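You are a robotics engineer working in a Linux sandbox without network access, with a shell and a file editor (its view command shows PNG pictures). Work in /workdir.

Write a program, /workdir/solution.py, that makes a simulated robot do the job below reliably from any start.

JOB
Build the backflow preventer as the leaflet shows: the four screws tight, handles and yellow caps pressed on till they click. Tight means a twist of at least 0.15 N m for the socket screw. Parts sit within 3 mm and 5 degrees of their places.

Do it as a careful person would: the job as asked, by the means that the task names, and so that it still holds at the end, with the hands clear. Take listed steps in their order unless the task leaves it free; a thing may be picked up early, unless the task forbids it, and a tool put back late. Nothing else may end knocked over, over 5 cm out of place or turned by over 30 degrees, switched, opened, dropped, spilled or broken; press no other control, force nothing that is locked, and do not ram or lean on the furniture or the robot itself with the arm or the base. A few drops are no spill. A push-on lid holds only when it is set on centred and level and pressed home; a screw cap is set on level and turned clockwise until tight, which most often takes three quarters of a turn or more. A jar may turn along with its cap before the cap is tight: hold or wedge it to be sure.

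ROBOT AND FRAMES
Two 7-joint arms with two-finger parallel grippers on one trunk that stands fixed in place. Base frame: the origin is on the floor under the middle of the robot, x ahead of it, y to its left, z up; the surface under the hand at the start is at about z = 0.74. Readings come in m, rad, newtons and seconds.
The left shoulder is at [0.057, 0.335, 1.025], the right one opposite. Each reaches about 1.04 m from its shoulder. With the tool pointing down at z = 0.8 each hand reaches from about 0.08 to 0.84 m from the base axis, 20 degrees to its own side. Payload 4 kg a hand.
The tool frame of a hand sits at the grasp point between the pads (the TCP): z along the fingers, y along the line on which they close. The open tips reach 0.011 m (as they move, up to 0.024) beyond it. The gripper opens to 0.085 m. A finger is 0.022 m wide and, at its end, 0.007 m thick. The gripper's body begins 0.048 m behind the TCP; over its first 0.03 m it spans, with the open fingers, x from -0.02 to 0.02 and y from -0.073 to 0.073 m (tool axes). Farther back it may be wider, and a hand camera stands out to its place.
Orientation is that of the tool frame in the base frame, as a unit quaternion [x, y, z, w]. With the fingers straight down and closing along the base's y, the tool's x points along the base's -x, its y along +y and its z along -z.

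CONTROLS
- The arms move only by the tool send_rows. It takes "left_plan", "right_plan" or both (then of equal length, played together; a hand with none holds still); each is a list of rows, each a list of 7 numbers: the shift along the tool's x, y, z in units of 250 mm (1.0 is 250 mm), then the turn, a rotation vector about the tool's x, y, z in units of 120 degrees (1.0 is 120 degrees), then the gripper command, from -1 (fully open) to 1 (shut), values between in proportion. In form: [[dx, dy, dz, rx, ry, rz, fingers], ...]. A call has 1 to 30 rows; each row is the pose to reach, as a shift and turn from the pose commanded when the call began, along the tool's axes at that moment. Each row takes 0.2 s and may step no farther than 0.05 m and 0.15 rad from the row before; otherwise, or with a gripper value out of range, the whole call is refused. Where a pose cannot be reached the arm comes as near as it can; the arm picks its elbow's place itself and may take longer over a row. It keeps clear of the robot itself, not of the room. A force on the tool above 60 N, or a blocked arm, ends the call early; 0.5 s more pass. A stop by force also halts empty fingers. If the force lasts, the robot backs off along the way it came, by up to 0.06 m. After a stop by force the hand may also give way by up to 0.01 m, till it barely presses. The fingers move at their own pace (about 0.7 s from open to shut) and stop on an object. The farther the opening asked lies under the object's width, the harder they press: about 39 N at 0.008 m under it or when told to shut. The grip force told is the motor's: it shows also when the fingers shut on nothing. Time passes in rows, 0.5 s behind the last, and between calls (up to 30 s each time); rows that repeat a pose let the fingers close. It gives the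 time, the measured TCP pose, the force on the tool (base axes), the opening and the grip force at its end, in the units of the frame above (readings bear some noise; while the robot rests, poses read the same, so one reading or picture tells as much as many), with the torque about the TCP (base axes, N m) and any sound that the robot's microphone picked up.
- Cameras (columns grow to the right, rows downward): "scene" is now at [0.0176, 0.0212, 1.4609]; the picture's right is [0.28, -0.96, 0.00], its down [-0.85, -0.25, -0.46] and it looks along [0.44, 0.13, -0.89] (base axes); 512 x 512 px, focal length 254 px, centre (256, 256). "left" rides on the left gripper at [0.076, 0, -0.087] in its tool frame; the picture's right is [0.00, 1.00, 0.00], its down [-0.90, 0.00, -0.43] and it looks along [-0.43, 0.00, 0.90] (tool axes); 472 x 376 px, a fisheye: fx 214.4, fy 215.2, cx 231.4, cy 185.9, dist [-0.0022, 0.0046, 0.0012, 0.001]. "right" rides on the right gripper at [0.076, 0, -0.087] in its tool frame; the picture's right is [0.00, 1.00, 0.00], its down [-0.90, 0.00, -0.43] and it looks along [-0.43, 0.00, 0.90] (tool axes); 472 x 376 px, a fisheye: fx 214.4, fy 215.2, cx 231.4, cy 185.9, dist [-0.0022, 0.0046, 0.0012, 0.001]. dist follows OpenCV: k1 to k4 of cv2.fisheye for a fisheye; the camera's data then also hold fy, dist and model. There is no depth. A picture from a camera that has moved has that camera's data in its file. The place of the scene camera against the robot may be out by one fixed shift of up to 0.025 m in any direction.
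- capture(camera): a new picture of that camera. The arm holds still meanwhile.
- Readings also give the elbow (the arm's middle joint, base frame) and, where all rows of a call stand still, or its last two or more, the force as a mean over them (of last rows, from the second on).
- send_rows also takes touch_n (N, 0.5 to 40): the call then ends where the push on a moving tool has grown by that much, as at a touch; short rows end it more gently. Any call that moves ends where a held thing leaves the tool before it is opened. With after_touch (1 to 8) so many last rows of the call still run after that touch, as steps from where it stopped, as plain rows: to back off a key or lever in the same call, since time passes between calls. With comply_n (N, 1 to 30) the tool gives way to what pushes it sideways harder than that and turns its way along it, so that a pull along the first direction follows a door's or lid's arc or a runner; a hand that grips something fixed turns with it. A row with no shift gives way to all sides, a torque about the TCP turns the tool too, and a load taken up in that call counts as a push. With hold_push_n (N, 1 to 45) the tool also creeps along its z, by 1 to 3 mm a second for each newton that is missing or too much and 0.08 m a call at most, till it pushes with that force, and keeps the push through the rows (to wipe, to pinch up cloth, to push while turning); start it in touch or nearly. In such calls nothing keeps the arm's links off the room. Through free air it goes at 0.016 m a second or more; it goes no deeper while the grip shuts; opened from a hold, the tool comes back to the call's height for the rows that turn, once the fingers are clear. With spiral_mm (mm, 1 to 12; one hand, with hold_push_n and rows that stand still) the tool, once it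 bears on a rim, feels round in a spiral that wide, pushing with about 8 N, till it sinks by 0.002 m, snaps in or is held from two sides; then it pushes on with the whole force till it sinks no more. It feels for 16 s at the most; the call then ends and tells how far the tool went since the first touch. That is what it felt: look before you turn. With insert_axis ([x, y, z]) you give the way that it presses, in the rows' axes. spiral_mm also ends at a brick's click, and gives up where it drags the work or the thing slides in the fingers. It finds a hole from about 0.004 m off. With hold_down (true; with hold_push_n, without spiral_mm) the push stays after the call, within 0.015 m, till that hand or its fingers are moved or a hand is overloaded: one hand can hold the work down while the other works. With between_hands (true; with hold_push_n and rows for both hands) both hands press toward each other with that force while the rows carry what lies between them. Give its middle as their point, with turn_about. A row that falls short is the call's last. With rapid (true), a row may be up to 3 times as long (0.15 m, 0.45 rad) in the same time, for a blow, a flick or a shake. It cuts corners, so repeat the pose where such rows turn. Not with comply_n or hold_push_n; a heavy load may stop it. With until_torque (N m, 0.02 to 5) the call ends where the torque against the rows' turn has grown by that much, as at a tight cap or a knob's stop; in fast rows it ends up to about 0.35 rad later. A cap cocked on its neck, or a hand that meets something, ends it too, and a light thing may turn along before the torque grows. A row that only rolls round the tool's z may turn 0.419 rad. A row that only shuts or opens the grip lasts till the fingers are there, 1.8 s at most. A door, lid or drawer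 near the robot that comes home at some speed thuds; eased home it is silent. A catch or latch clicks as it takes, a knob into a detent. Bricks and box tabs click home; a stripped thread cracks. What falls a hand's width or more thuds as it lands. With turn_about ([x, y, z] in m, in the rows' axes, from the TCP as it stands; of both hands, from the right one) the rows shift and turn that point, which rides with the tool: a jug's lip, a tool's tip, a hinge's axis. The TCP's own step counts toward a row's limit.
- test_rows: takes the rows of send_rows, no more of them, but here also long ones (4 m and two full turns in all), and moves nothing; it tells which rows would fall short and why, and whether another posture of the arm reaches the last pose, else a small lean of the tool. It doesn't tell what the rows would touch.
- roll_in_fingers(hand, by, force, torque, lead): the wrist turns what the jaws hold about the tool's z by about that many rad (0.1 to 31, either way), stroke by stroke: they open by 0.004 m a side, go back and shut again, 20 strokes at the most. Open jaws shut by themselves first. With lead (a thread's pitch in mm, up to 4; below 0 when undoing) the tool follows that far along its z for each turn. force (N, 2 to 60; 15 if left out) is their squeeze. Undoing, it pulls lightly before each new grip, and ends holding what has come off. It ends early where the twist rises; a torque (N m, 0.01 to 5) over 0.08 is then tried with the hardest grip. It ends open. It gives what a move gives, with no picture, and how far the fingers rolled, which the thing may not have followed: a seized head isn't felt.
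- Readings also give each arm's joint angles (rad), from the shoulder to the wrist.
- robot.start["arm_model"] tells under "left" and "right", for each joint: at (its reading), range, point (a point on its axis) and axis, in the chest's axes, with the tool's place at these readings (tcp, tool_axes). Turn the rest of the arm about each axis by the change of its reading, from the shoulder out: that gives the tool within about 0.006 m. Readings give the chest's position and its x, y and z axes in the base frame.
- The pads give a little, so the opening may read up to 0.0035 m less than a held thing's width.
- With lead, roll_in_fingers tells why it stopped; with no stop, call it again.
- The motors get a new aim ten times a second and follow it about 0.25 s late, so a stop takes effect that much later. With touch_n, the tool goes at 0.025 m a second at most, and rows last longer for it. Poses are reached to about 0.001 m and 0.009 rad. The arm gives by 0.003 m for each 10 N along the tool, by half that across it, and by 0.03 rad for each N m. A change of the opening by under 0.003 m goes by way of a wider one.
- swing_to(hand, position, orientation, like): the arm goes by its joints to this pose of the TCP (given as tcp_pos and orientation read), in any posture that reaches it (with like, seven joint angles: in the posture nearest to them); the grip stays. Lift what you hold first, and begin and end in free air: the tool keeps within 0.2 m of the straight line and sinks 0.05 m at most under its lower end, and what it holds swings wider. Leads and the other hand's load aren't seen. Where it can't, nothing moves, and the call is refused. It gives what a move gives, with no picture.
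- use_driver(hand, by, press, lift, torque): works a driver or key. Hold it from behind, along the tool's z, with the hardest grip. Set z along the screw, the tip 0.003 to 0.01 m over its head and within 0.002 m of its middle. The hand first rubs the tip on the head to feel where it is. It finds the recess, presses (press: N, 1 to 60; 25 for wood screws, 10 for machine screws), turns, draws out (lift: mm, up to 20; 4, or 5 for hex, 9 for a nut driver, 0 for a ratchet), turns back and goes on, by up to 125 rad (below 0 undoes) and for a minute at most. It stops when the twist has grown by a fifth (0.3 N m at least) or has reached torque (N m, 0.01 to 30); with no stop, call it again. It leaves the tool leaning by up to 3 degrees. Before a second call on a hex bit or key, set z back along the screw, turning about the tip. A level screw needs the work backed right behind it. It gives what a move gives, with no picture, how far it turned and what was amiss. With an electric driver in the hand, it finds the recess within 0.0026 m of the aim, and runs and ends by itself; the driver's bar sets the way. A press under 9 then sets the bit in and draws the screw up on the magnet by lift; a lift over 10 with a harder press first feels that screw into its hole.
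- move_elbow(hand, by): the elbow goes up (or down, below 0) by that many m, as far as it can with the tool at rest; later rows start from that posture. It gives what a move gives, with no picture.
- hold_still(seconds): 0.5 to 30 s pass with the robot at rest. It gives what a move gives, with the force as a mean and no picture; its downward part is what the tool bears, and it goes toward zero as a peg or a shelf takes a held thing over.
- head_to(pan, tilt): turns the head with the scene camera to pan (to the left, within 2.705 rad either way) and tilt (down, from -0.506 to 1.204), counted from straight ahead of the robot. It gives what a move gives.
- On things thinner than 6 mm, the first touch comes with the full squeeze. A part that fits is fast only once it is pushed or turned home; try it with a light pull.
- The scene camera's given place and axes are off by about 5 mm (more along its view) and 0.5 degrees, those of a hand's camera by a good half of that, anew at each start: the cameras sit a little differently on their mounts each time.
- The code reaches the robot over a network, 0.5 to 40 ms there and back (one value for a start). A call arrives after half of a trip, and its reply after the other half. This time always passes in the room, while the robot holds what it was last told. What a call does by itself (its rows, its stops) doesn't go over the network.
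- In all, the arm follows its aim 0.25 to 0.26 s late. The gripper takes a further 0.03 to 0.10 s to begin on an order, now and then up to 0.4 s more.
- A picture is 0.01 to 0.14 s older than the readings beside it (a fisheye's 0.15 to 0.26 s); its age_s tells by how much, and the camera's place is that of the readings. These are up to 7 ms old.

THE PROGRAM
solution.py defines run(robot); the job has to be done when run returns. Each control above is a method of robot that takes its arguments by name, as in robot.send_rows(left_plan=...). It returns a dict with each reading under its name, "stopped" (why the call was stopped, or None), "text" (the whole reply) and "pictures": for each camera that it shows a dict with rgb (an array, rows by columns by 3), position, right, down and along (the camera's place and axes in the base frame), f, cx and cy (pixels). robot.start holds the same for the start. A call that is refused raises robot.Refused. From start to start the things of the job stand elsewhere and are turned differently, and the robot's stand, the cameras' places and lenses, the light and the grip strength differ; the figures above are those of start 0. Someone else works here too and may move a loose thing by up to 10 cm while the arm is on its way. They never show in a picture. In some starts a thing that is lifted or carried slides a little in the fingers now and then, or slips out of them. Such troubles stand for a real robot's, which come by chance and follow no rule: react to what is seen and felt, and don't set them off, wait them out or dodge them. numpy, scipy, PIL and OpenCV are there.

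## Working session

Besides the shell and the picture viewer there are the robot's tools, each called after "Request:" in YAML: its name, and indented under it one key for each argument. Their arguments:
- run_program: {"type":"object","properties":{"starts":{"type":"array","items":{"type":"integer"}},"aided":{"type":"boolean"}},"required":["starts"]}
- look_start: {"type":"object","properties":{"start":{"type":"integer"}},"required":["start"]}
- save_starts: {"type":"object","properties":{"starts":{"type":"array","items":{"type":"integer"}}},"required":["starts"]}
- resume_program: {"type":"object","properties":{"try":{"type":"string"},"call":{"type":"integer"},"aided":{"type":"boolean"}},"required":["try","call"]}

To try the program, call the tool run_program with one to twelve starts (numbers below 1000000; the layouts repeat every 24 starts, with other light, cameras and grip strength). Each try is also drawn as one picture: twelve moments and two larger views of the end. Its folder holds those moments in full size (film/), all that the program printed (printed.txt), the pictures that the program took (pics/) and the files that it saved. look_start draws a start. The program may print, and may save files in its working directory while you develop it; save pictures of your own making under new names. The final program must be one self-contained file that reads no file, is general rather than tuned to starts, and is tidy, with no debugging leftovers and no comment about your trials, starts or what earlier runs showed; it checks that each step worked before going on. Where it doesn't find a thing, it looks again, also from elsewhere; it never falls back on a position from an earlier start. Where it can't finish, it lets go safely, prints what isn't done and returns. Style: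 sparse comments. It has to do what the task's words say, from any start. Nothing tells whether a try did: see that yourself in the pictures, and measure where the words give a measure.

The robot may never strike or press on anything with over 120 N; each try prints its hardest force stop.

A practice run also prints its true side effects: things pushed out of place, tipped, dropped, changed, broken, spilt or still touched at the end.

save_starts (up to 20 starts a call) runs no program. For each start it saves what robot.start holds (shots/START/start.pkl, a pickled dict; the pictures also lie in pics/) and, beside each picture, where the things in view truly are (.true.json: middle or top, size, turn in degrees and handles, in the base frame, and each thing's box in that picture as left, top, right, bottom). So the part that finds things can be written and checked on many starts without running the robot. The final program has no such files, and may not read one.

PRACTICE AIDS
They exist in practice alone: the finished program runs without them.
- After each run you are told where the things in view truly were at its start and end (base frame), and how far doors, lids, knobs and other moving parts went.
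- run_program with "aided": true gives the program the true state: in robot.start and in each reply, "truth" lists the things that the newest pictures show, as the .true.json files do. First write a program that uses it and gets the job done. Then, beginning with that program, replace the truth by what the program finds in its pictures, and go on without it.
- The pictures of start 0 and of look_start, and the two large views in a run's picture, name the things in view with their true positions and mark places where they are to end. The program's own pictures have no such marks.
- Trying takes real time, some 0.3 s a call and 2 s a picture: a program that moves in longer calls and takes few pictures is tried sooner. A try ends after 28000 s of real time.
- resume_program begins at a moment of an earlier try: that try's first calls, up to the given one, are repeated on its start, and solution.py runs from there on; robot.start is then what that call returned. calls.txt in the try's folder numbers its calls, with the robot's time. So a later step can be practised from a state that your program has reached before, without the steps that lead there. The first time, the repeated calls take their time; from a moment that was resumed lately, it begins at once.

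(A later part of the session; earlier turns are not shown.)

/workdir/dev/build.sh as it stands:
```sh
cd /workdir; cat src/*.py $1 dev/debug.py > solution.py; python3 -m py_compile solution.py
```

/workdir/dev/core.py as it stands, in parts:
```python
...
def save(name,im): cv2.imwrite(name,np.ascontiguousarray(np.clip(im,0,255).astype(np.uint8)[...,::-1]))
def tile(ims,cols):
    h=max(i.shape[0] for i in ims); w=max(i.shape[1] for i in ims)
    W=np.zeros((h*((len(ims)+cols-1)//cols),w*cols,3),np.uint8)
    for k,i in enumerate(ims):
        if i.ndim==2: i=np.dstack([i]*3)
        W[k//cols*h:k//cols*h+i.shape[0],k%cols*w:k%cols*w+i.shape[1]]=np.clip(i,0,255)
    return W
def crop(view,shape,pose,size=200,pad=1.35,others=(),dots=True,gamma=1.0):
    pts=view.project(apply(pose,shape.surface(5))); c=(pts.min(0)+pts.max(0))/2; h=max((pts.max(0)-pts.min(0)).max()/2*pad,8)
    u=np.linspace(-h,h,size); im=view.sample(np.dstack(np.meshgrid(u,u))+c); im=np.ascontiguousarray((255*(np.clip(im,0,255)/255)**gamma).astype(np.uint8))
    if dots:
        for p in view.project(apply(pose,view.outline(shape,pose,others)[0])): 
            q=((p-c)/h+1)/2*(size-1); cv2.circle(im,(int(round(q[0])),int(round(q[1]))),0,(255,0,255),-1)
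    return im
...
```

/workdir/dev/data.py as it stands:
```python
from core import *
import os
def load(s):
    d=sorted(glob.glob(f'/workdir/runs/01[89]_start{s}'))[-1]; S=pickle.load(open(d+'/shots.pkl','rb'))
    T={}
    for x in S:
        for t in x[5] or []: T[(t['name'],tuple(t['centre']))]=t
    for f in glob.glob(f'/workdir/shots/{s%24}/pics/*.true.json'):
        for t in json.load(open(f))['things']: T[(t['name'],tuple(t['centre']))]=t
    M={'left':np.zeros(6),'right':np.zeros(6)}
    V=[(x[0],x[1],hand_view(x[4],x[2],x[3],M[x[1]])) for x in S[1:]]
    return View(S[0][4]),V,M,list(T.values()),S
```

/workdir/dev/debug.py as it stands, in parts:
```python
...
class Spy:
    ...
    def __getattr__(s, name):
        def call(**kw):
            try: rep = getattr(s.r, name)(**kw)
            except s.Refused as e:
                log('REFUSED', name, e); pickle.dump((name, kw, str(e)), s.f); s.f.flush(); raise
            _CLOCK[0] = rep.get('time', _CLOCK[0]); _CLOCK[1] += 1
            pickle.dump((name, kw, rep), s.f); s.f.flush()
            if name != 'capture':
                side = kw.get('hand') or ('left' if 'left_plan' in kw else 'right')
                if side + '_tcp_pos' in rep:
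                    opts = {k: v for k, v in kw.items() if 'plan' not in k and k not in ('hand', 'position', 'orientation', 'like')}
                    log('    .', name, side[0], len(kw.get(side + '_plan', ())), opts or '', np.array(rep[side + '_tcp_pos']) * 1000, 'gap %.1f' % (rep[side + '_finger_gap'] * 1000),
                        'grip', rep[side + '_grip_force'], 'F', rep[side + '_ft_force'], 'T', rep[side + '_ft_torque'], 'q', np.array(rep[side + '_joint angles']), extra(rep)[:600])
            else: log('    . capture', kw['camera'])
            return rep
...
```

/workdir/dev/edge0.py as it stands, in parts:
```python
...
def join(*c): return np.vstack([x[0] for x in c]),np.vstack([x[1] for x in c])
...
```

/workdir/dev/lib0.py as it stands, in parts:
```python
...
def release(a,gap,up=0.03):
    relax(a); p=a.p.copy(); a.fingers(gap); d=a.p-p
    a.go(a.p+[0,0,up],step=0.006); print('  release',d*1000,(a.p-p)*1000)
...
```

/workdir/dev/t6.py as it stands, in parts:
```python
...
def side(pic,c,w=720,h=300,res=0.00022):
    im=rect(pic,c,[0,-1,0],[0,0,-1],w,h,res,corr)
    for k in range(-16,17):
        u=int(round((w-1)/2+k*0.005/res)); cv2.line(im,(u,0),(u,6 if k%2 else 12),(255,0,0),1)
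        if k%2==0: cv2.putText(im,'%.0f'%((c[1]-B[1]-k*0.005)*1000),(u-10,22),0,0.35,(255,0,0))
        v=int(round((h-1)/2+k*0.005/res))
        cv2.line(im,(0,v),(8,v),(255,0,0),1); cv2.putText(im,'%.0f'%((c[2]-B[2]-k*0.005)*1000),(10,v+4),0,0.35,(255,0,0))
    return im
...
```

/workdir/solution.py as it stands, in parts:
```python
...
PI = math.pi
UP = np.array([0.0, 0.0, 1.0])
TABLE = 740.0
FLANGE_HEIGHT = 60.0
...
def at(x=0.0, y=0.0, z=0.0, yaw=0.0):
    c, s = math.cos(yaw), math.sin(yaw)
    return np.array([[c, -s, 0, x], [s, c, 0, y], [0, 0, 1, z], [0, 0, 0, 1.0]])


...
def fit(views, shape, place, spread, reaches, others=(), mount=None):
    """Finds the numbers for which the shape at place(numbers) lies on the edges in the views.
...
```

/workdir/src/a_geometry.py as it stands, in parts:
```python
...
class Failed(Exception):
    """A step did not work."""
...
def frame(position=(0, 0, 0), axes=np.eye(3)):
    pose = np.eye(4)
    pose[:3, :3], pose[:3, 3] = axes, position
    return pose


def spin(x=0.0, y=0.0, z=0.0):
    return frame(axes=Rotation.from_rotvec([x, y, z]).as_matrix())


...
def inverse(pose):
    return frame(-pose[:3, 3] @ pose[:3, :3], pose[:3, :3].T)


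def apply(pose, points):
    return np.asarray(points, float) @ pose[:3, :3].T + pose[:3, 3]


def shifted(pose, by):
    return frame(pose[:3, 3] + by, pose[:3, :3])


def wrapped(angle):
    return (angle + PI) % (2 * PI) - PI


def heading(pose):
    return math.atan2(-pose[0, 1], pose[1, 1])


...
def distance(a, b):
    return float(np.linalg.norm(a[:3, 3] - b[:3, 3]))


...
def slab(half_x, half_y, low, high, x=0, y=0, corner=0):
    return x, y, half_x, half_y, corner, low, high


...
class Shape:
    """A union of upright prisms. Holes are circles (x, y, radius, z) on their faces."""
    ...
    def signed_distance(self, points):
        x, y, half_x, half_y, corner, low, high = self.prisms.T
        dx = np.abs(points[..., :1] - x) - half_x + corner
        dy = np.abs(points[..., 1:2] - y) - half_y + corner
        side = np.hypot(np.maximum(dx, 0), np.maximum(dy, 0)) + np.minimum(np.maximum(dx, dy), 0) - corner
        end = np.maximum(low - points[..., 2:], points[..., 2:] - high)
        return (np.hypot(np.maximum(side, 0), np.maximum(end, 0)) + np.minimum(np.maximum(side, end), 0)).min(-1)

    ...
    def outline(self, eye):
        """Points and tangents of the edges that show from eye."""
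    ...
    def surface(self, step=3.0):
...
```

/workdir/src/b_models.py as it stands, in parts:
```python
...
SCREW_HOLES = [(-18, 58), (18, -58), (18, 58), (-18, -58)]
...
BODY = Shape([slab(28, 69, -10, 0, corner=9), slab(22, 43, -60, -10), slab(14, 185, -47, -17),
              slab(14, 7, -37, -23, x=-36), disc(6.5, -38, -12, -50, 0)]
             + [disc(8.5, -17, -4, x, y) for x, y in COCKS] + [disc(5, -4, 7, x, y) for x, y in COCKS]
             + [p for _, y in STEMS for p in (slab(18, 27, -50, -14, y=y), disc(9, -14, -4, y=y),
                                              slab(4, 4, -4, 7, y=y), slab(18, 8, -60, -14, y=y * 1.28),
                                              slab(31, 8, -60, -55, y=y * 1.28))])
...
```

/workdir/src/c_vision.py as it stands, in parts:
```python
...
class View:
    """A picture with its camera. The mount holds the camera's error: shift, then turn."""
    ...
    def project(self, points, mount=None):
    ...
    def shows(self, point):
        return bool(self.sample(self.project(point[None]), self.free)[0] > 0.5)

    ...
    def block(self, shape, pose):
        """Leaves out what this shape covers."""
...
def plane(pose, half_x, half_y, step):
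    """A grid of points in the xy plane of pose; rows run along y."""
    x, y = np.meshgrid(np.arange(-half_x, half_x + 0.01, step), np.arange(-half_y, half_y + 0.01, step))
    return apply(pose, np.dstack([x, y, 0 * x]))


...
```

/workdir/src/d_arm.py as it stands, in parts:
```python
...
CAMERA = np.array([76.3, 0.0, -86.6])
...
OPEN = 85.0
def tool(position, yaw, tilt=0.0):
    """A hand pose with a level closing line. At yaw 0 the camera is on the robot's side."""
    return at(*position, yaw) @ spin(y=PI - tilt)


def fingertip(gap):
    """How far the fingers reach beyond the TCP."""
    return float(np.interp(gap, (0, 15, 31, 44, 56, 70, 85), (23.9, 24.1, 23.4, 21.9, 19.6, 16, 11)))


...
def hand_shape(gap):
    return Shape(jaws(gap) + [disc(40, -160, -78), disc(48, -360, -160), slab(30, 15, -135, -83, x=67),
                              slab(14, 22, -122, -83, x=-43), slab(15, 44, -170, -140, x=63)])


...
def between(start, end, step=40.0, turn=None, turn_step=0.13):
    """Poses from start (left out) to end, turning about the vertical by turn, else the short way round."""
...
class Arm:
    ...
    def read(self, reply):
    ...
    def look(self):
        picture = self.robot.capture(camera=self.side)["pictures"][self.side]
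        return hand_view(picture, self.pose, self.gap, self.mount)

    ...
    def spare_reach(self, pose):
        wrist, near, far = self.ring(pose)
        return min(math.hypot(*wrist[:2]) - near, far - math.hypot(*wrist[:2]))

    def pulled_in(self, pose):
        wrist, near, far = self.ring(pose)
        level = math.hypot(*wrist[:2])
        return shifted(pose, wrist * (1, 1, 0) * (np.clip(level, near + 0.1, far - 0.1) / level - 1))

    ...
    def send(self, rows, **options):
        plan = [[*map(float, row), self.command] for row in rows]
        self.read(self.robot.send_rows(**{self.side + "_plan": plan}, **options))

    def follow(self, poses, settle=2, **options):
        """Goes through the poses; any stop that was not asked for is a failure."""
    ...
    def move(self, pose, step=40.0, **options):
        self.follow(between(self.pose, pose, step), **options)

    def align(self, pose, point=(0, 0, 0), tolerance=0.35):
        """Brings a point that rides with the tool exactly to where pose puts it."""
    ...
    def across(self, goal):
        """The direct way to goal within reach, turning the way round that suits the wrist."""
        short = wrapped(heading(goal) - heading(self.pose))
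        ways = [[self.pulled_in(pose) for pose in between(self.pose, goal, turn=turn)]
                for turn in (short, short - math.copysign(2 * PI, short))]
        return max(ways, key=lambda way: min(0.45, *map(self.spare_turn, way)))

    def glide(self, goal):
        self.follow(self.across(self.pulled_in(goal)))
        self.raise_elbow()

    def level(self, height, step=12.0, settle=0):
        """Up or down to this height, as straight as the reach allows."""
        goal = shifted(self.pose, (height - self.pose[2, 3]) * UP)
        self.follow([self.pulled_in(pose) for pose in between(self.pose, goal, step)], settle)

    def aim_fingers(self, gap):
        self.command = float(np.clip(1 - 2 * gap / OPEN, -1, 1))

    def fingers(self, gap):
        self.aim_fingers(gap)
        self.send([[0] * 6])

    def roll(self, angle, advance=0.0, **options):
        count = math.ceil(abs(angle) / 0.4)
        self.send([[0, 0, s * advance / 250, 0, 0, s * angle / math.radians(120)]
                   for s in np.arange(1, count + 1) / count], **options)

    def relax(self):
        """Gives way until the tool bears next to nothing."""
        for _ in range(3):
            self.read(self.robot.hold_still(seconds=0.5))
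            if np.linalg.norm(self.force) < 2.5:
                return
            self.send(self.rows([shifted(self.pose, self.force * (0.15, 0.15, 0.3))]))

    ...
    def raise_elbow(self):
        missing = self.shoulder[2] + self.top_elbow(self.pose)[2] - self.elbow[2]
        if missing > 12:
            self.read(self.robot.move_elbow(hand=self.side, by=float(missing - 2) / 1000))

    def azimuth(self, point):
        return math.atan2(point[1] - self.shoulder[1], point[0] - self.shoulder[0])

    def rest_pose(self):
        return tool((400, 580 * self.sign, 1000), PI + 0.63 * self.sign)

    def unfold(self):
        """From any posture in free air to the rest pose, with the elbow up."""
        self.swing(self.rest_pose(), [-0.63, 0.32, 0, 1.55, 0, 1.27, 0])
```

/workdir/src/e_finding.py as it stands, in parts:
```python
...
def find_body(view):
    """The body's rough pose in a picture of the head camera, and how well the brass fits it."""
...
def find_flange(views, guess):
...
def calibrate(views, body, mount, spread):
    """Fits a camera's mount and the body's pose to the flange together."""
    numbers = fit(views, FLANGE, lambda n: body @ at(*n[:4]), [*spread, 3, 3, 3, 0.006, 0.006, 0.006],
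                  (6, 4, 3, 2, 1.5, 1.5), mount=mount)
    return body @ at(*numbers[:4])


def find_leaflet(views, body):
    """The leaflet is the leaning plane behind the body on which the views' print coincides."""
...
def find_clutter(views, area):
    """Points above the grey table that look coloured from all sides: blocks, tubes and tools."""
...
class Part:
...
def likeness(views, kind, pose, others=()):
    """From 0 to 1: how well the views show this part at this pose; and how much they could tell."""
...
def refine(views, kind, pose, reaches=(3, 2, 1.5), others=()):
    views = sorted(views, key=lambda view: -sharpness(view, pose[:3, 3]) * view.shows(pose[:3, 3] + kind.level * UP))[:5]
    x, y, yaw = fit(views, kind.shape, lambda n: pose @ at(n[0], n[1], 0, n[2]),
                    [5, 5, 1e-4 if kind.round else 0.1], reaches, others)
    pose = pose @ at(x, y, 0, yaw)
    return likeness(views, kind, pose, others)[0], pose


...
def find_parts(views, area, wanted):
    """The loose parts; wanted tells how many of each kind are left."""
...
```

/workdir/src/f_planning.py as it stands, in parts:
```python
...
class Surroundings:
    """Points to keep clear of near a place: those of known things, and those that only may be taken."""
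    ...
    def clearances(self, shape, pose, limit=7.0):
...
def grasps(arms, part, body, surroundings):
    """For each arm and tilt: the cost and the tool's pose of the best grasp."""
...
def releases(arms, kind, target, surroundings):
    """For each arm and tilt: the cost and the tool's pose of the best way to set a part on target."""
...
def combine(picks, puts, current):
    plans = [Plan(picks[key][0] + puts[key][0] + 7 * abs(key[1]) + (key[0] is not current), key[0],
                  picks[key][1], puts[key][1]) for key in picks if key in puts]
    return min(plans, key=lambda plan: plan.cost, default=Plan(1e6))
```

```bash
cd /workdir; cat > src/g_job.py <<'E'


# ---------------------------------------------------------------- the job

CRUISE = 150.0
PITCH = 1.25
STROKE = 4.2
SEATED = -8.5
TIGHT = 0.25


class Missing(Failed):
    """A part is not where it was seen."""


class Job:
    def __init__(self, robot):
        self.robot = robot
        self.arms = [Arm(robot, "left"), Arm(robot, "right")]
        self.arm = None
        self.body = self.leaflet = None
        self.loose, self.fitted = [], []
        self.clutter = np.zeros((0, 3))

    # -- moving about

    @property
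    def table(self):
        return self.body @ at(z=-FLANGE_HEIGHT)

    def rise(self, below=25.0):
        """Lifts the hand till what reaches this far under the TCP is above everything on the bench."""
        height = self.table[2, 3] + CRUISE + below
        if self.arm.pose[2, 3] < height - 5:
            self.arm.level(height, 18)

    def use(self, arm):
        if self.arm not in (arm, None):
            self.rise()
            self.arm.glide(self.arm.rest_pose())
        self.arm = arm

    def travel(self, arm, goal, below=25.0):
        self.use(arm)
        self.rise(below)
        high = shifted(goal, max(self.table[2, 3] + CRUISE + below - goal[2, 3], 0) * UP)
        arm.follow(arm.across(arm.pulled_in(high)), settle=0)
        arm.raise_elbow()
        arm.follow([arm.pulled_in(pose) for pose in between(high, goal, 12)])

    # -- looking

    def view_from(self, arm, pose):
        self.use(arm)
        arm.glide(self.body @ pose)
        return arm.look()

    def sweep(self, arm, offset=0):
        """Pictures of the whole bench: its front, the body and what lies behind it."""
        rows = [y + offset for y in (170, -20, -220)][::arm.sign]
        spots = ([(-210, y, 190, -0.15) for y in rows] + [(-70, y, 190, -0.2) for y in rows[::-1]]
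                 + [(-30, side * 110 * arm.sign - 20 + offset, 200, -0.55) for side in (1, -1)])
        arm.aim_fingers(OPEN)
        return [self.view_from(arm, tool(spot[:3], PI, spot[3]) @ frame(-CAMERA)) for spot in spots]

    def circle(self, arm):
        """Pictures of the flange from all sides."""
        ahead = arm.azimuth(self.body[:3, 3]) - heading(self.body)
        spots = ((180, -0.3, -30, -90, 75), (250, 0, -10, -20, 55), (180, -0.1, -35, 0, 55), (110, 0, -10, 10, 55),
                 (50, 0, -10, -10, 60), (140, -0.2, -25, 90, 75), (180, -0.2, -150, 100, 150))
        return [self.view_from(arm, tool((x, y * arm.sign, z), ahead + math.radians(yaw) * arm.sign, tilt))
                for yaw, tilt, x, y, z in spots]

    def spot_body(self):
        for head in (None, (0.0, 0.9), (0.5, 0.9), (-0.5, 0.9)):
            if head:
                self.robot.head_to(pan=head[0], tilt=head[1])
            score, self.body = find_body(View(self.robot.capture(camera="scene")["pictures"]["scene"]))
            log('body', '%.2f' % score, self.body[:3, 3])  #D
            if score > 0.15:
                return
        raise Failed("the body was not found")

    def survey(self):
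        for arm in self.arms:
            arm.move(shifted(arm.pose, (-60, 0, 40)))
            arm.unfold()
        self.spot_body()
        first, second = sorted(self.arms, key=lambda arm: np.linalg.norm(arm.shoulder - self.body[:3, 3]))
        for offset in (0, 40, -40):
            views = self.sweep(first, offset)
            score, body = find_flange(views[3:], self.body)
            log('flange', '%.2f' % score, body[:3, 3])  #D
            if score > 0.15:
                break
        else:
            raise Failed("the body's flange was not found")
        self.body = body
        close = self.circle(first)
        self.body = calibrate(views[3:] + close, self.body, first.mount, [10, 10, 5, 0.05])
        others = self.circle(second)
        calibrate(others, self.body, second.mount, [0.5, 0.5, 0.5, 0.005])
        log('calibrated', self.body[:3, 3], '%.2f' % np.degrees(heading(self.body)), first.mount * [1, 1, 1, 1e3, 1e3, 1e3], second.mount * [1, 1, 1, 1e3, 1e3, 1e3])  #D
        if abs(self.table[2, 3] - TABLE) < 3:
            self.body[2, 3] = TABLE + FLANGE_HEIGHT
        foot = find_leaflet(views[3:], self.body)[1]
        self.leaflet = plane(foot @ spin(y=LEAFLET_LEAN - PI / 2) @ at(165, 0), 165, 300, 7).reshape(-1, 3)
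        self.take_stock(views + close + others[-1:])

    def built(self):
        return [(BODY, self.body)] + [(part.kind.shape, part.pose) for part in self.fitted]

    def open_places(self, kind):
        places = [self.body @ at(x, y, kind.home) for x, y in kind.places]
        return [place for place in places
                if not any(part.kind is kind and distance(part.pose, place) < 12 for part in self.fitted)]

    def take_stock(self, views):
        area = self.table @ at(-90, -70)
        for view, (shape, pose) in product(views, self.built()):
            view.block(shape, pose)
        self.loose = find_parts(views, area, {kind: len(self.open_places(kind)) for kind in KINDS.values()})
        for view, part in product(views, self.loose):
            view.block(part.kind.shape, part.pose)
        self.clutter = find_clutter(views, area)

    def surroundings(self, centre, without=None):
        known = [apply(self.body, BODY_POINTS), self.leaflet]
        known += [part.points for part in self.loose + self.fitted if part is not without]
        return Surroundings(np.vstack(known), self.clutter, centre[:3, 3])

    # -- one part

    def plan(self, kind):
        """The next part of this kind, its place and how to take it there."""
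        parts, places = [part for part in self.loose if part.kind is kind], self.open_places(kind)
        if not parts:
            raise Missing(f"no {kind.name} was found")
        picks = [grasps(self.arms, part, self.body, self.surroundings(part.pose, part)) for part in parts]
        puts = [releases(self.arms, kind, place, self.surroundings(place)) for place in places]
        plans = [[combine(pick, put, self.arm) for put in puts] for pick in picks]
        pairs = zip(*linear_sum_assignment([[plan.cost for plan in row] for row in plans]))
        i, j = min(pairs, key=lambda pair: plans[pair[0]][pair[1]].cost)
        if plans[i][j].arm is None:
            raise Failed(f"no hand can take a {kind.name} to its place")
        return parts[i], places[j], plans[i][j]

    def pick(self, part, arm, grasp):
        """Grips the part and returns its pose in the hand."""
        kind = part.kind
        grip = inverse(part.pose) @ grasp
        self.use(arm)
        arm.aim_fingers(kind.width + 14)
        self.travel(arm, grasp @ at(z=-LOOK_BACK))
        score, pose = refine([arm.look()], kind, part.pose, (6, 4, 3, 2, 1.5), self.built())
        log('   close look', '%.2f' % score, (pose - part.pose)[:2, 3], '%.1f' % np.degrees(heading(pose) - heading(part.pose)))  #D
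        if score < 0.25 or distance(pose, part.pose) > 4:
            raise Missing(f"the {kind.name} is not where it was")
        part.pose, grasp = pose, pose @ grip
        for back in (14, 0):
            arm.move(grasp @ at(z=-back), 5, touch_n=5, settle=0)
            if arm.stopped:
                tips = [(0, side * (arm.gap / 2 + 4), fingertip(arm.gap)) for side in (-1, 1)]
                self.clutter = np.vstack([self.clutter, apply(arm.pose, tips)])
                arm.move(grasp @ at(z=-LOOK_BACK), 8)
                raise Failed(f"something is in the way of the {kind.name}")
            arm.align(grasp @ at(z=-back), (0, 0, 20), 1.0 if back else 0.6)
        arm.fingers(max(kind.width - 12, 0))
        if not -4.5 < arm.gap - kind.width < 2:
            arm.fingers(kind.width + 14)
            arm.move(grasp @ at(z=-LOOK_BACK), 8)
            raise Missing(f"the fingers missed the {kind.name}")
        self.loose.remove(part)
        if kind.rest:
            self.clutter = np.vstack([self.clutter, part.points])
        held = inverse(arm.pose) @ part.pose
        held[1, 3] = 0
        self.in_hand(arm, kind, held)  #D
        arm.follow([shifted(arm.pose, UP * 3)] + between(shifted(arm.pose, UP * 3), grasp @ at(z=-LOOK_BACK), 8), 0)
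        return held

    def in_hand(self, arm, kind, held):
        """The part's pose in the hand, as a new picture shows it."""
        arm.send([[0] * 6])  #D
        view, pads = arm.look(), at(z=fingertip(kind.width) - 5)

        def slid(x, z, turn):
            return at(x, 0, z) @ pads @ spin(y=turn) @ inverse(pads) @ held

        numbers = fit([view], kind.shape, lambda n: arm.pose @ slid(*n), [2, 3, 0.1], (4, 3, 2, 1.5))
        log('   in hand', numbers[:2], '%.1f deg' % np.degrees(numbers[2]), 'score %.2f %.2f' % (likeness([view], kind, arm.pose @ held)[0], likeness([view], kind, arm.pose @ slid(*numbers))[0]), 'gap %.1f' % arm.gap)  #D
        return held

    def put(self, arm, kind, held, release):
        """Carries the held part to where this pose of the tool has it, and pushes it home."""
        foot = held[:3, 3]
        home = apply(release, foot)[2]
        self.travel(arm, shifted(release, (kind.hover + 8) * UP), release[2, 3] - home)
        if arm.gap < kind.width - 5:
            raise Missing(f"the {kind.name} slipped out")
        self.in_hand(arm, kind, held)
        for lift in sorted({kind.hover, kind.entry + 2.5})[::-1][-2 + kind.round:]:
            arm.move(shifted(release, lift * UP), 5, touch_n=5, settle=0)
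            arm.align(shifted(release, lift * UP), foot)

        def height():
            return apply(arm.pose, foot)[2] - home

        clicked = False
        for attempt in range(4):
            if attempt in (1, 3) and height() > kind.entry - 3:
                arm.send([[0] * 6] * 2, hold_push_n=8, spiral_mm=3, insert_axis=list(map(float, -arm.pose[2, :3])))
            else:
                arm.move(shifted(arm.pose, -(height() + 5) * UP), 2, touch_n=10 if kind.clicks else 5, settle=0)
            clicked |= "click" in arm.reply["text"]
            log('   pushed', '%.1f' % height(), (apply(arm.pose, foot) - apply(release, foot))[:2], clicked)  #D
            if height() < 1:
                break
        arm.relax()
        depth = height()
        arm.fingers(kind.width + 8)
        arm.level(arm.pose[2, 3] + 45, 6, 2)
        return depth

    def inspect(self, views, part):
        """How well the views show the part in its place, and how far above that it is."""
        others = [(shape, pose) for shape, pose in self.built() if pose is not part.pose]
        numbers = fit(views, part.kind.shape, lambda n: part.pose @ at(*n), [0.7, 0.7, 4, 0.03], (5, 3, 2, 1.5), others)
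        score = likeness(views, part.kind, part.pose @ at(*numbers), others)[0]
        log('   inspect', part.kind.name, '%.2f' % score, numbers[:3], '%.1f deg' % np.degrees(numbers[3]))  #D
        return score, numbers[2]

    def fit_one(self, kind):
        part, place, plan = self.plan(kind)
        log('PLAN', kind.name, plan.arm.side, 'cost %.1f' % plan.cost, 'tilt %.2f' % math.acos(-plan.grasp[2, 2]), part.pose[:3, 3], '->', place[:3, 3])  #D
        held = self.pick(part, plan.arm, plan.grasp)
        axes = plan.release[:3, :3] @ held[:3, :3]
        turn = heading(frame(axes=axes)) - heading(place)
        place = place @ at(yaw=turn if kind.round else PI * round(turn / PI))
        self.put(plan.arm, kind, held, place @ inverse(held))
        part.pose = place
        self.inspect([plan.arm.look()], part)
        self.fitted.append(part)

    def fit_all(self, kind):
        troubles = 0
        while self.open_places(kind):
            try:
                self.fit_one(kind)
            except Failed as trouble:
                log('TROUBLE', trouble)  #D
                troubles += 1
                if troubles > 4:
                    raise
                self.arm.fingers(kind.width + 14)
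                self.rise()
                self.take_stock(self.sweep(self.arm, (0, 40, -40)[troubles % 3]))

    # -- screws

    def driving_pose(self, screw):
        """The arm that stands straightest over the screw, and its pose at mid-stroke about the head."""
        head = apply(screw.pose, (0, 0, 29))
        for tilt in np.arange(0, 0.4, 0.02):
            poses = {arm: tool(head, arm.azimuth(head) + PI, -tilt) @ at(z=-20.5) for arm in self.arms}
            able = [arm for arm in self.arms if arm.spare_reach(shifted(poses[arm], 12 * UP)) > 0]
            if able:
                arm = self.arm if self.arm in able else max(able, key=lambda a: a.spare_reach(poses[a]))
                return arm, poses[arm]
        raise Failed("a screw is out of reach")

    def screw_rise(self, arm, screw):
        """Measures how far the screw still stands above its seat."""
        arm.send([[0] * 6])
        rise = self.inspect([arm.look()], screw)[1]
        return screw.pose[2, 3] + rise - self.body[2, 3] - SEATED

    def run_down(self, screw):
        arm, pose = self.driving_pose(screw)
        log('RUN DOWN', arm.side, 'tilt %.2f' % math.acos(-pose[2, 2]), pose[:3, 3])  #D
        self.use(arm)
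        arm.aim_fingers(20)
        self.travel(arm, shifted(pose @ spin(z=-STROKE / 2), 12 * UP))
        lead, seat = PITCH * STROKE / (2 * PI), self.body[2, 3] + SEATED
        for stroke in range(16):
            start = self.driving_pose(screw)[1] @ spin(z=-STROKE / 2)
            if not stroke:
                arm.move(start, 4, touch_n=5, settle=0)
            arm.align(start, (0, 0, 20), 0.8)
            arm.fingers(0)
            arm.roll(STROKE, lead, until_torque=0.1)
            snug = arm.stopped
            screw.pose[2, 3] = max(screw.pose[2, 3] - lead, seat)
            arm.fingers(20)
            if snug or stroke > 7:
                rise = self.screw_rise(arm, screw)
                log('   rise %.1f' % rise, snug)  #D
                if snug and rise < 1.2:
                    screw.pose[2, 3] = seat
                    return
            turned = Rotation.from_matrix((inverse(start) @ arm.pose)[:3, :3]).as_rotvec()[2]
            arm.roll(-((turned + 0.5) % (2 * PI) - 0.5))

    def tighten(self, screw):
        arm, pose = self.driving_pose(screw)
        self.use(arm)
        arm.aim_fingers(20)
        start = pose @ spin(z=-1.0)
        self.travel(arm, shifted(start, 12 * UP))
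        arm.move(start, 4, touch_n=5, settle=0)
        arm.align(start, (0, 0, 20), 0.6)
        for torque in (TIGHT, TIGHT, 0.2):
            arm.read(self.robot.roll_in_fingers(hand=arm.side, by=3, force=40, torque=torque, lead=PITCH))
            if "torque asked" in arm.reply["text"]:
                log('   tight; rise %.1f' % self.screw_rise(arm, screw))  #D
                return
        raise Failed("a screw did not come tight")

    def build(self):
        self.survey()
        for kind in KINDS.values():
            self.fit_all(kind)
            if kind.name == "screw":
                screws = [min((part for part in self.fitted if part.kind is kind),
                              key=lambda part: distance(part.pose, self.body @ at(*hole))) for hole in SCREW_HOLES]
                for step, screw in product((self.run_down, self.tighten), screws):
                    step(screw)
        self.use(None)


def run(robot):
    Job(robot).build()
E
cat >> src/b_models.py <<'E'
BODY_POINTS = BODY.surface()
E
cat > dev/t22.py <<'E'
from data import *
def log(*a):
    if VERB: print(*a)
VERB=0
C=pickle.load(open('v/cal24.pkl','rb'))
NAMES={'check seat':'seat','check poppet':'poppet','cover gasket':'gasket','domed cover':'cover','socket screw':'screw','wing handle':'handle','test cap':'cap'}
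class R:
    def __init__(s,st): s.start=st
ims=[]
for s in map(int,sys.argv[1:]):
    sc,V,M,T,S=load(s); b,MM,lf=C[s][:3]; b=b.copy(); b[2,3]=800
    for k in M: M[k][:]=MM[k]
    J=Job(R(pickle.load(open(f'shots/{s}/start.pkl','rb')))); J.body=b
    J.leaflet = plane(lf @ spin(y=LEAFLET_LEAN - PI / 2) @ at(165, 0), 165, 300, 7).reshape(-1, 3)
    t0=time.time(); J.take_stock([v for n,sd,v in V if (sd==V[0][1] or n=='front') and n!='hand']); t1=time.time()
    wrong=[(p.kind.name,p.pose[:2,3]) for p in J.loose if not any(NAMES.get(t['name'])==p.kind.name and np.linalg.norm(np.array(t['centre'][:2])*1000-p.pose[:2,3])<3 for t in T)]
    line='%d n%d %s cl%d %.0fs'%(s,len(J.loose),wrong,len(J.clutter),t1-t0)
    im=np.zeros((175,280,3))
    for cloud,ch in((J.clutter,0),(np.vstack([p.points for p in J.loose]+[apply(b,BODY_POINTS)]),1)):
        q=apply(inverse(b),cloud); q=q[np.argsort(q[:,2])]; r=((170-q[:,0])/3).astype(int).clip(0,174); c=((350-q[:,1])/3).astype(int).clip(0,279); im[r,c,ch]=80+(q[:,2]+60)*1.4
    ims.append(im)
    for kind in KINDS.values():
        line+=' |'+kind.name[:2]
        while J.open_places(kind):
            try: part,place,plan=J.plan(kind)
            except Failed as e: line+=' FAIL'; J.fitted.append(Part(kind,J.open_places(kind)[0])); continue
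            line+=' %s%.0f/%.0f'%(plan.arm.side[0],plan.cost,math.acos(min(1,-plan.grasp[2,2]))/0.15); J.arm=plan.arm; J.loose.remove(part); part.pose=place; J.fitted.append(part)
    print(line,'%.0fs'%(time.time()-t1),flush=True)
save('v/a%s.png'%sys.argv[1],tile(ims,6))
E
export OMP_NUM_THREADS=1 OPENBLAS_NUM_THREADS=1; (python3 dev/t22.py 0 1 2 3 4 5 > v/o1.txt 2>&1 &  python3 dev/t22.py 6 7 8 9 10 11 > v/o2.txt 2>&1; wait); cat v/o1.txt v/o2.txt
```

```text
Traceback (most recent call last):
  File "/workdir/dev/t22.py", line 15, in <module>
    t0=time.time(); J.take_stock([v for n,sd,v in V if (sd==V[0][1] or n=='front') and n!='hand']); t1=time.time()
                    ~~~~~~~~~~~~^^^^^^^^^^^^^^^^^^^^^^^^^^^^^^^^^^^^^^^^^^^^^^^^^^^^^^^^^^^^^^^^^^
  File "/workdir/src/g_job.py", line 122, in take_stock
    self.loose = find_parts(views, area, {kind: len(self.open_places(kind)) for kind in KINDS.values()})
                 ~~~~~~~~~~^^^^^^^^^^^^^^^^^^^^^^^^^^^^^^^^^^^^^^^^^^^^^^^^^^^^^^^^^^^^^^^^^^^^^^^^^^^^^
  File "/workdir/src/e_finding.py", line 261, in find_parts
    log('   found', part.kind.name, '%.2f' % score, part.pose[:3, 3], '%.0f' % np.degrees(heading(part.pose)))  #D
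    ^^^
NameError: name 'log' is not defined
Traceback (most recent call last):
  File "/workdir/dev/t22.py", line 15, in <module>
    t0=time.time(); J.take_stock([v for n,sd,v in V if (sd==V[0][1] or n=='front') and n!='hand']); t1=time.time()
                    ~~~~~~~~~~~~^^^^^^^^^^^^^^^^^^^^^^^^^^^^^^^^^^^^^^^^^^^^^^^^^^^^^^^^^^^^^^^^^^
  File "/workdir/src/g_job.py", line 122, in take_stock
    self.loose = find_parts(views, area, {kind: len(self.open_places(kind)) for kind in KINDS.values()})
                 ~~~~~~~~~~^^^^^^^^^^^^^^^^^^^^^^^^^^^^^^^^^^^^^^^^^^^^^^^^^^^^^^^^^^^^^^^^^^^^^^^^^^^^^
  File "/workdir/src/e_finding.py", line 261, in find_parts
    log('   found', part.kind.name, '%.2f' % score, part.pose[:3, 3], '%.0f' % np.degrees(heading(part.pose)))  #D
    ^^^
NameError: name 'log' is not defined
```

```bash
cd /workdir; cat >> dev/core.py <<'E'
VERB=[0]
def log(*a):
    if VERB[0]: print(*a)
E
sed -i '/^def log/,/^VERB=0/d' dev/t22.py
export OMP_NUM_THREADS=1 OPENBLAS_NUM_THREADS=1; (python3 dev/t22.py 0 1 2 3 4 5 > v/o1.txt 2>&1 &  python3 dev/t22.py 6 7 8 9 10 11 > v/o2.txt 2>&1; wait); cat v/o1.txt v/o2.txt
```

```text
Still running in the background as job /tmp/bash_jobs.1000/799bba6a3dab (pid 3281).
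```

```bash
cd /workdir; cat v/o1.txt v/o2.txt; top -bn1 | head -12
```

```text
0 n15 [] cl5382 43s |se l3/0 r5/1 |po l1/0 l0/0 |ga r5/0 |co r2/1 |sc r0/0 r1/1 l3/0 l3/1 |ha r1/0 FAIL |ca r0/0 r2/1 l6/3 63s
1 n15 [] cl5961 39s |se l2/0 l2/0 |po l0/0 r1/0 |ga l11/4 |co r3/0 |sc r0/0 r0/0 r1/0 r1/0 |ha l2/0 l10/4 |ca l0/0 r1/0 r4/3 54s
2 n15 [] cl8646 40s |se l6/1 r9/1 |po r2/2 r2/1 |ga r8/4 |co r7/3 |sc l2/1 r8/4 r8/1 FAIL |ha r11/3 l19/2 |ca l2/1 l3/1 FAIL 33s
3 n15 [] cl6049 34s |se r2/0 r4/1 |po r0/0 l1/0 |ga l4/0 |co r2/0 |sc r0/0 r0/0 l1/0 l3/1 |ha l1/0 FAIL |ca l0/0 l1/0 l2/1 45s
4 n15 [] cl6607 54s |se l2/0 l1/0 |po l0/0 l3/0 |ga l4/0 |co r2/0 |sc r0/0 r0/0 r1/0 l1/0 |ha l1/0 l2/1 |ca r1/0 l5/1 l11/4 127s
6 n15 [] cl4403 46s |se r2/0 l3/0 |po l0/0 l0/0 |ga r4/0 |co r1/0 |sc r0/0 r1/0 l1/0 l2/1 |ha l1/0 FAIL |ca l0/0 l0/0 l3/1 62s
7 n15 [] cl4071 39s |se l2/0 l1/0 |po l0/0 l0/0 |ga l4/0 |co r3/1 |sc r0/0 l1/0 l0/0 l1/1 |ha l2/1 l11/2 |ca l0/0 l1/0 l1/0 50s
8 n15 [] cl4535 40s |se l2/0 l1/0 |po l0/0 l0/0 |ga r4/0 |co r1/0 |sc r0/0 r0/0 r0/0 r0/0 |ha r5/0 r9/3 |ca r0/0 l1/0 FAIL 52s
9 n15 [] cl8159 34s |se l2/0 l14/3 |po l0/0 l0/0 |ga l4/0 |co r2/0 |sc r0/0 r0/0 r0/0 r0/0 |ha r12/1 l12/3 |ca l0/0 l1/0 FAIL 53s
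top - 18:18:50 up  1:58,  0 users,  load average: 2.21, 2.06, 1.35
Tasks: 77 total, 3 running, 74 sleep, 0 d-sleep, 0 stopped, 0 zombie
%Cpu(s): 51.0 us,  4.1 sy,  0.0 ni,  0.0 id,  0.0 wa,  0.0 hi,  0.0 si, 44.9 st 
MiB Mem :   3987.3 total,   3061.9 free,    852.1 used,    292.5 buff/cache     
MiB Swap:      0.0 total,      0.0 free,      0.0 used.   3135.2 avail Mem 

  PID USER      PR  NI    VIRT    RES    SHR S  %CPU  %MEM     TIME+ COMMAND
 3286 agent     20   0  739508 322368  57868 R  48.5   7.9   9:01.23 python3.13
 3287 agent     20   0  735256 317952  57756 R  39.7   7.8   8:58.60 python3.13
    1 root      10 -10   67904  13068   9632 S   8.8   0.3   0:32.36 process_a+
  439 root      20   0   38560  23104   5684 S   4.4   0.6   0:58.83 python3.13
 3306 agent     20   0    8484   5588   3332 R   4.4   0.1   0:00.02 top
```

```bash
cd /workdir; sleep 100; cat v/o1.txt v/o2.txt | grep -E "^(5|10|11) "; cat > dev/t23.py <<'E'
from data import *
C=pickle.load(open('v/cal24.pkl','rb'))
NAMES={'check seat':'seat','check poppet':'poppet','cover gasket':'gasket','domed cover':'cover','socket screw':'screw','wing handle':'handle','test cap':'cap'}
import data
class R:
    def __init__(s,st): s.start=st
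def truejob(s):
    if not os.path.exists(f'v/T{s}.pkl'): pickle.dump(load(s)[3],open(f'v/T{s}.pkl','wb'))
    T=pickle.load(open(f'v/T{s}.pkl','rb')); b,MM,lf=C[s][:3]; b=b.copy(); b[2,3]=800
    J=Job(R(pickle.load(open(f'shots/{s}/start.pkl','rb')))); J.body=b
    J.leaflet = plane(lf @ spin(y=LEAFLET_LEAN - PI / 2) @ at(165, 0), 165, 300, 7).reshape(-1, 3)
    for t in T:
        if t['name'] in NAMES:
            k=KINDS[NAMES[t['name']]]; p=Part(k,at(t['centre'][0]*1000,t['centre'][1]*1000,740+k.rest,np.radians(t['yaw']+90)))
            if not any(distance(p.pose,q.pose)<5 for q in J.loose): J.loose.append(p)
    return J
if __name__=='__main__':
  for s in range(12):
    J=truejob(s)
    for p in J.loose:
        q=inverse(J.body)@p.pose; d=BODY.signed_distance(apply(q,p.kind.points)).min()
        if d<12:
            sur=Surroundings(np.vstack([apply(J.body,BODY_POINTS),J.leaflet]),np.zeros((0,3)),p.pose[:3,3])
            g=grasps(J.arms,p,J.body,sur)
            print(s,p.kind.name,q[:2,3].round(),'%.0f'%np.degrees(wrapped(2*heading(q))/2),'d %.1f'%d,{(a.side[0],t):round(c[0]) for (a,t),c in g.items()} if len(g)<5 else min(round(c[0]) for c in g.values()))
E
python3 dev/t23.py
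```

```text
10 n15 [('cap', array([ 410.21, -257.21])), ('cap', array([366.42, 189.21]))] cl6912 102s |se l2/0 l1/0 |po l0/0 l0/0 |ga r4/0 |co r1/0 |sc r0/0 l1/0 l0/0 r5/1 |ha r9/1 FAIL |ca r0/0 r0/0 r10/4 140s
0 cap [-61. -13.] 79 d 6.9 1
2 screw [-36. 126.] 65 d 11.4 1
2 cap [-39.  22.] -5 d 8.9 {}
4 poppet [-37. 109.] -51 d 6.1 0
5 seat [-38.  79.] -32 d 8.4 0
5 handle [-56. -36.] -62 d 9.0 0
8 cap [-45. -22.] 32 d 10.2 {}
9 seat [-33.  92.] 68 d 3.4 {}
9 cap [-36. -15.] -26 d 6.1 {}
10 handle [-30.  88.] 17 d 5.0 {}
10 handle [-43. -98.] 86 d -0.4 1
```

```bash
cd /workdir; cat > dev/t24.py <<'E'
from data import *
C=pickle.load(open('v/cal24.pkl','rb'))
ims=[]
for s,idx in ((9,None),(8,None)):
    sc,V,M,T,S=load(s); b,MM=C[s][:2]
    for k in M: M[k][:]=MM[k]
    c=apply(b,(-35,0,-35))
    W=[v for n,sd,v in V if v.shows(c)]
    W=sorted(W,key=lambda v:apply(inverse(b),v.eye)[0]/np.linalg.norm(v.eye-c)**1.5)[:2]
    for v in W:
        box=Shape([slab(20,62,-55,0,x=-35,y=25)])
        im=crop(v,box,b,380,1.15,dots=False,gamma=0.7)
        pts=v.project(apply(b,box.surface(5))); cc=(pts.min(0)+pts.max(0))/2; h=(pts.max(0)-pts.min(0)).max()/2*1.15
        for p in v.project(apply(b,BODY.outline(apply(inverse(b),v.eye))[0])):
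            q=((p-cc)/h+1)/2*379; cv2.circle(im,(int(q[0]),int(q[1])),0,(255,0,255),-1)
        ims.append(im); print(apply(inverse(b),v.eye))
save('v/a.png',tile(ims,4))
E
python3 dev/t24.py; cat v/o1.txt v/o2.txt | grep -E "^(5|11) "
```

```text
[-191.58  175.19  189.45]
[-172.6  -207.05  189.49]
[-175.03  120.93  189.48]
[-85.99  13.23 142.22]
```

View /workdir/v/a.png

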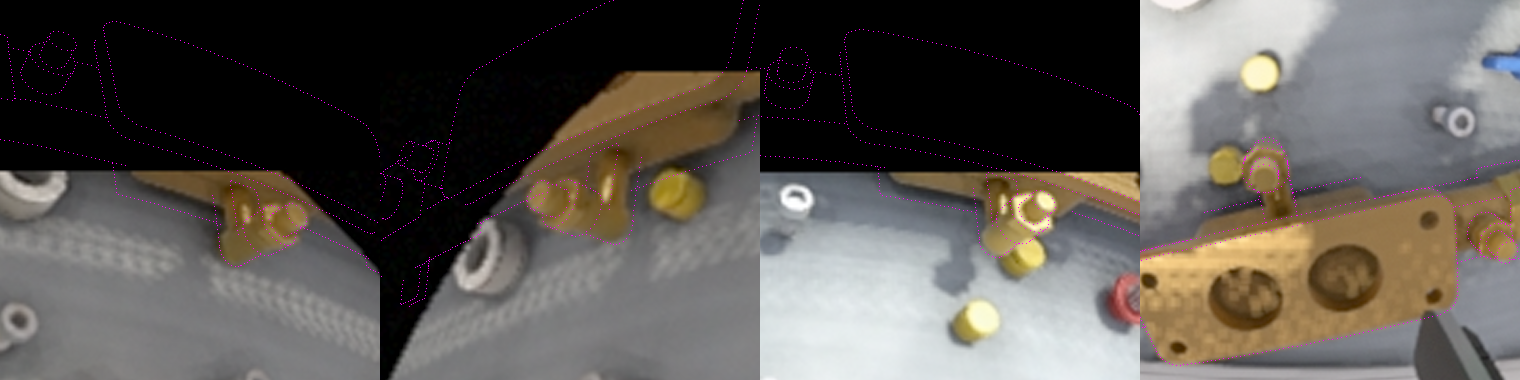

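```bash
cd /workdir; pkill -f t22.py; cat > dev/t25.py <<'E'
from t23 import *
cases=[('cap',-39,22,0),('cap',-45,-22,0),('cap',-36,-15,0),('seat',-33,92,0),('handle',-30,88,17),('cap',-33,-12,0),('poppet',-38,20,0),('screw',-33,15,0),('seat',-42,25,0)]
for name,x,y,yaw0 in cases:
    kind=KINDS[name]; pose=at(x,y,-60,np.radians(yaw0)); sur=Surroundings(BODY_POINTS[np.linalg.norm(BODY_POINTS[:,:2]-(x,y),axis=1)<130],np.zeros((0,3)),pose[:3,3])
    holds=[(a,kind.width) for a in np.arange(36)*PI/18] if kind.round else [(s*PI/2+d,18) for s in (1,-1) for d in (-0.35,0,0.35)]+[(0,52.8),(PI,52.8)]
    out=[]
    for tilt in (0,-0.3,-0.6,-0.8,-1.0):
        row=[]
        for sh in (0,-6,-9):
            best=(-9,0)
            for a,w in holds:
                g=pose@at(yaw=a)@at(x=-sh)@kind.grip(tilt)@at(z=fingertip(kind.width)-fingertip(w)); hand=hand_shape(w+5)
                c=sur.clearances(hand,g)[0]
                if c>best[0]: c=min(c,sur.clearances(hand,g@at(z=-10))[0])
                best=max(best,(c,a))
            row.append('%.1f@%d'%(best[0],np.degrees(best[1])))
        out.append('t%.1f '%-tilt+' '.join(row))
    print(name,x,y,' | '.join(out))
E
python3 dev/t25.py
```

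```text
cap -39 22 t0.0 -7.7@90 -7.7@270 -7.7@90 | t0.3 -7.5@149 -5.4@149 -3.6@149 | t0.6 -4.7@149 -2.2@149 -0.8@149 | t0.8 -3.3@140 -0.4@140 0.4@140 | t1.0 -3.0@140 -0.9@140 0.0@130
cap -45 -22 t0.0 -7.8@280 -7.8@290 -7.3@210 | t0.3 -5.1@210 -1.5@210 -0.3@210 | t0.6 -3.6@219 -0.2@219 1.9@219 | t0.8 -3.1@219 -0.0@219 1.3@219 | t1.0 -3.1@230 -0.3@230 1.3@230
cap -36 -15 t0.0 -7.8@280 -7.3@270 -7.3@270 | t0.3 -7.4@149 -7.0@149 -6.4@149 | t0.6 -5.4@210 -5.2@200 -4.1@219 | t0.8 -5.2@200 -5.0@219 -3.7@219 | t1.0 -5.2@200 -3.6@230 -2.8@230
seat -33 92 t0.0 -3.4@340 1.1@160 4.1@160 | t0.3 0.1@180 4.9@180 7.0@180 | t0.6 0.3@180 5.5@180 7.0@190 | t0.8 1.1@190 6.1@180 7.0@190 | t1.0 1.2@180 7.0@180 7.0@190
handle -30 88 t0.0 -5.9@110 -6.4@90 -6.4@90 | t0.3 -5.8@90 -7.1@69 -6.2@69 | t0.6 -6.4@180 -3.0@180 -0.5@180 | t0.8 -3.1@180 -0.8@180 -0.1@180 | t1.0 -3.1@180 -1.4@180 -0.2@180
cap -33 -12 t0.0 -7.8@320 -7.7@270 -7.7@270 | t0.3 -7.5@149 -6.5@160 -6.1@160 | t0.6 -6.6@160 -5.4@149 -5.0@200 | t0.8 -5.4@149 -5.0@200 -5.0@200 | t1.0 -5.4@180 -4.9@230 -3.6@230
poppet -38 20 t0.0 -4.4@190 -3.8@210 -3.7@130 | t0.3 -4.6@109 -2.7@140 -1.8@140 | t0.6 -4.9@140 -2.3@140 -1.7@140 | t0.8 -5.1@140 -3.3@140 -2.3@140 | t1.0 -4.8@140 -3.2@140 -2.1@130
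screw -33 15 t0.0 -3.4@180 -3.4@200 -3.4@210 | t0.3 -3.8@200 -3.7@210 -3.4@219 | t0.6 -3.7@210 -3.3@219 -3.8@219 | t0.8 -4.0@210 -3.3@219 -3.9@140 | t1.0 -4.0@210 -3.7@219 -3.6@140
seat -42 25 t0.0 -7.4@350 -7.4@320 -7.4@350 | t0.3 -6.5@160 -4.3@149 -2.6@149 | t0.6 -4.8@149 -2.8@149 -1.4@140 | t0.8 -3.0@140 -2.8@149 -0.8@140 | t1.0 -3.0@140 -2.0@140 -0.4@140
```

```bash
cd /workdir; python3 - <<'E'
import pickle
for s in (9,1,7): print(s,pickle.load(open(f'shots/{s}/start.pkl','rb'))['left_tcp_pos'])
T=pickle.load(open('v/T9.pkl','rb')); print([(t['centre']) for t in T if 'cap' in t['name']]); print(pickle.load(open('v/cal24.pkl','rb'))[9][0][:3,3])
E
cat > dev/x3.py <<'E'

def experiment(robot):
    L,R=Arm(robot,'left'),Arm(robot,'right')
    for a in (L,R):
        a.move(shifted(a.pose,(-60,0,40))); a.unfold()
    J=Job(robot); J.arms=[L,R]; J.body=at(595,-60,800)
    def truth(a,c):
        T=[t for t in robot.capture(camera=a.side)['truth'] if 'cap' in t['name']]
        t=min(T,key=lambda t:np.linalg.norm(np.array(t['centre'][:2])*1000-c[:2])); return np.array([*(np.array(t['centre'][:2])*1000),740]),t['tilt']
    a=L; c=np.array([CX,CY,740.0]); a.aim_fingers(0)
    for tilt,way,push in ((0,(20,0,0),2),(0,(-20,0,0),6),(-0.6,(-20,0,0),2),(-0.6,(0,20,0),2),(-0.6,(20,-20,0),5)):
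        top=tool(c+15.6*UP,PI,tilt)@at(x=-11*(tilt!=0),z=-24)
        J.travel(a,shifted(top,15*UP)); a.align(shifted(top,4*UP)); a.move(shifted(top,-4*UP),0.7,touch_n=push,settle=0); f=a.force
        a.move(shifted(a.pose,way),3,settle=0); f2=a.force; a.level(a.pose[2,3]+40,8,2)
        n,t=truth(a,c); print('drag',tilt,way,f,f2,n-c,t); c=n
    for short in (0,1.5,3,4.5):
        g=tool(c+7*UP,PI)@at(x=-11-short,z=-24); a.aim_fingers(24)
        J.travel(a,shifted(g,30*UP)); a.move(g,6); a.align(g); a.fingers(10); gap=a.gap
        a.move(shifted(g,(-15,0,1)),3); gap2=a.gap; a.fingers(26); a.level(a.pose[2,3]+40,8,2); n,t=truth(a,c); print('pinch',short,gap,gap2,n-c,t); c=n
    a.aim_fingers(0); out=[]
    for yaw in (PI/2,PI):
      for h in (5,10,16,22,30,38,46,54):
        p=J.body@tool((-28-45,52,-h+24),yaw)
        if h==5: J.travel(a,p)
        a.move(p,12); a.move(shifted(p,(45,0,0)),2,touch_n=3,settle=0); q=apply(inverse(J.body),a.pose[:3,3]); out.append((h,round(-28-q[0],1),round(a.force[0])))
        a.move(shifted(a.pose,(-20,0,0)),12)
      print('profile',out); out=[]; J.rise()
_build=Job.fit_all
def fit_all(self,kind):
    if kind.name in('seat','poppet'): _build(self,kind)
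    else: raise SystemExit
Job.fit_all=fit_all
def run(robot):
    if abs(robot.start['left_tcp_pos'][0]-X9)<0.001: return experiment(robot)
    try: Job(robot).build()
    except SystemExit: pass
E
```

```text
9 [0.5104, 0.1862, 1.042]
1 [0.4486, 0.3075, 1.1049]
7 [0.4223, 0.1818, 1.0774]
[[0.374, -0.05, 0.748], [0.559, -0.075, 0.748], [0.46, 0.002, 0.748]]
[595.09243731 -59.82062669 800.83686898]
```

```bash
cd /workdir; sed -i 's/CX,CY/374,-50/; s/X9/0.5104/' dev/x3.py; bash dev/build.sh dev/x3.py
```

```text
(no output)
```

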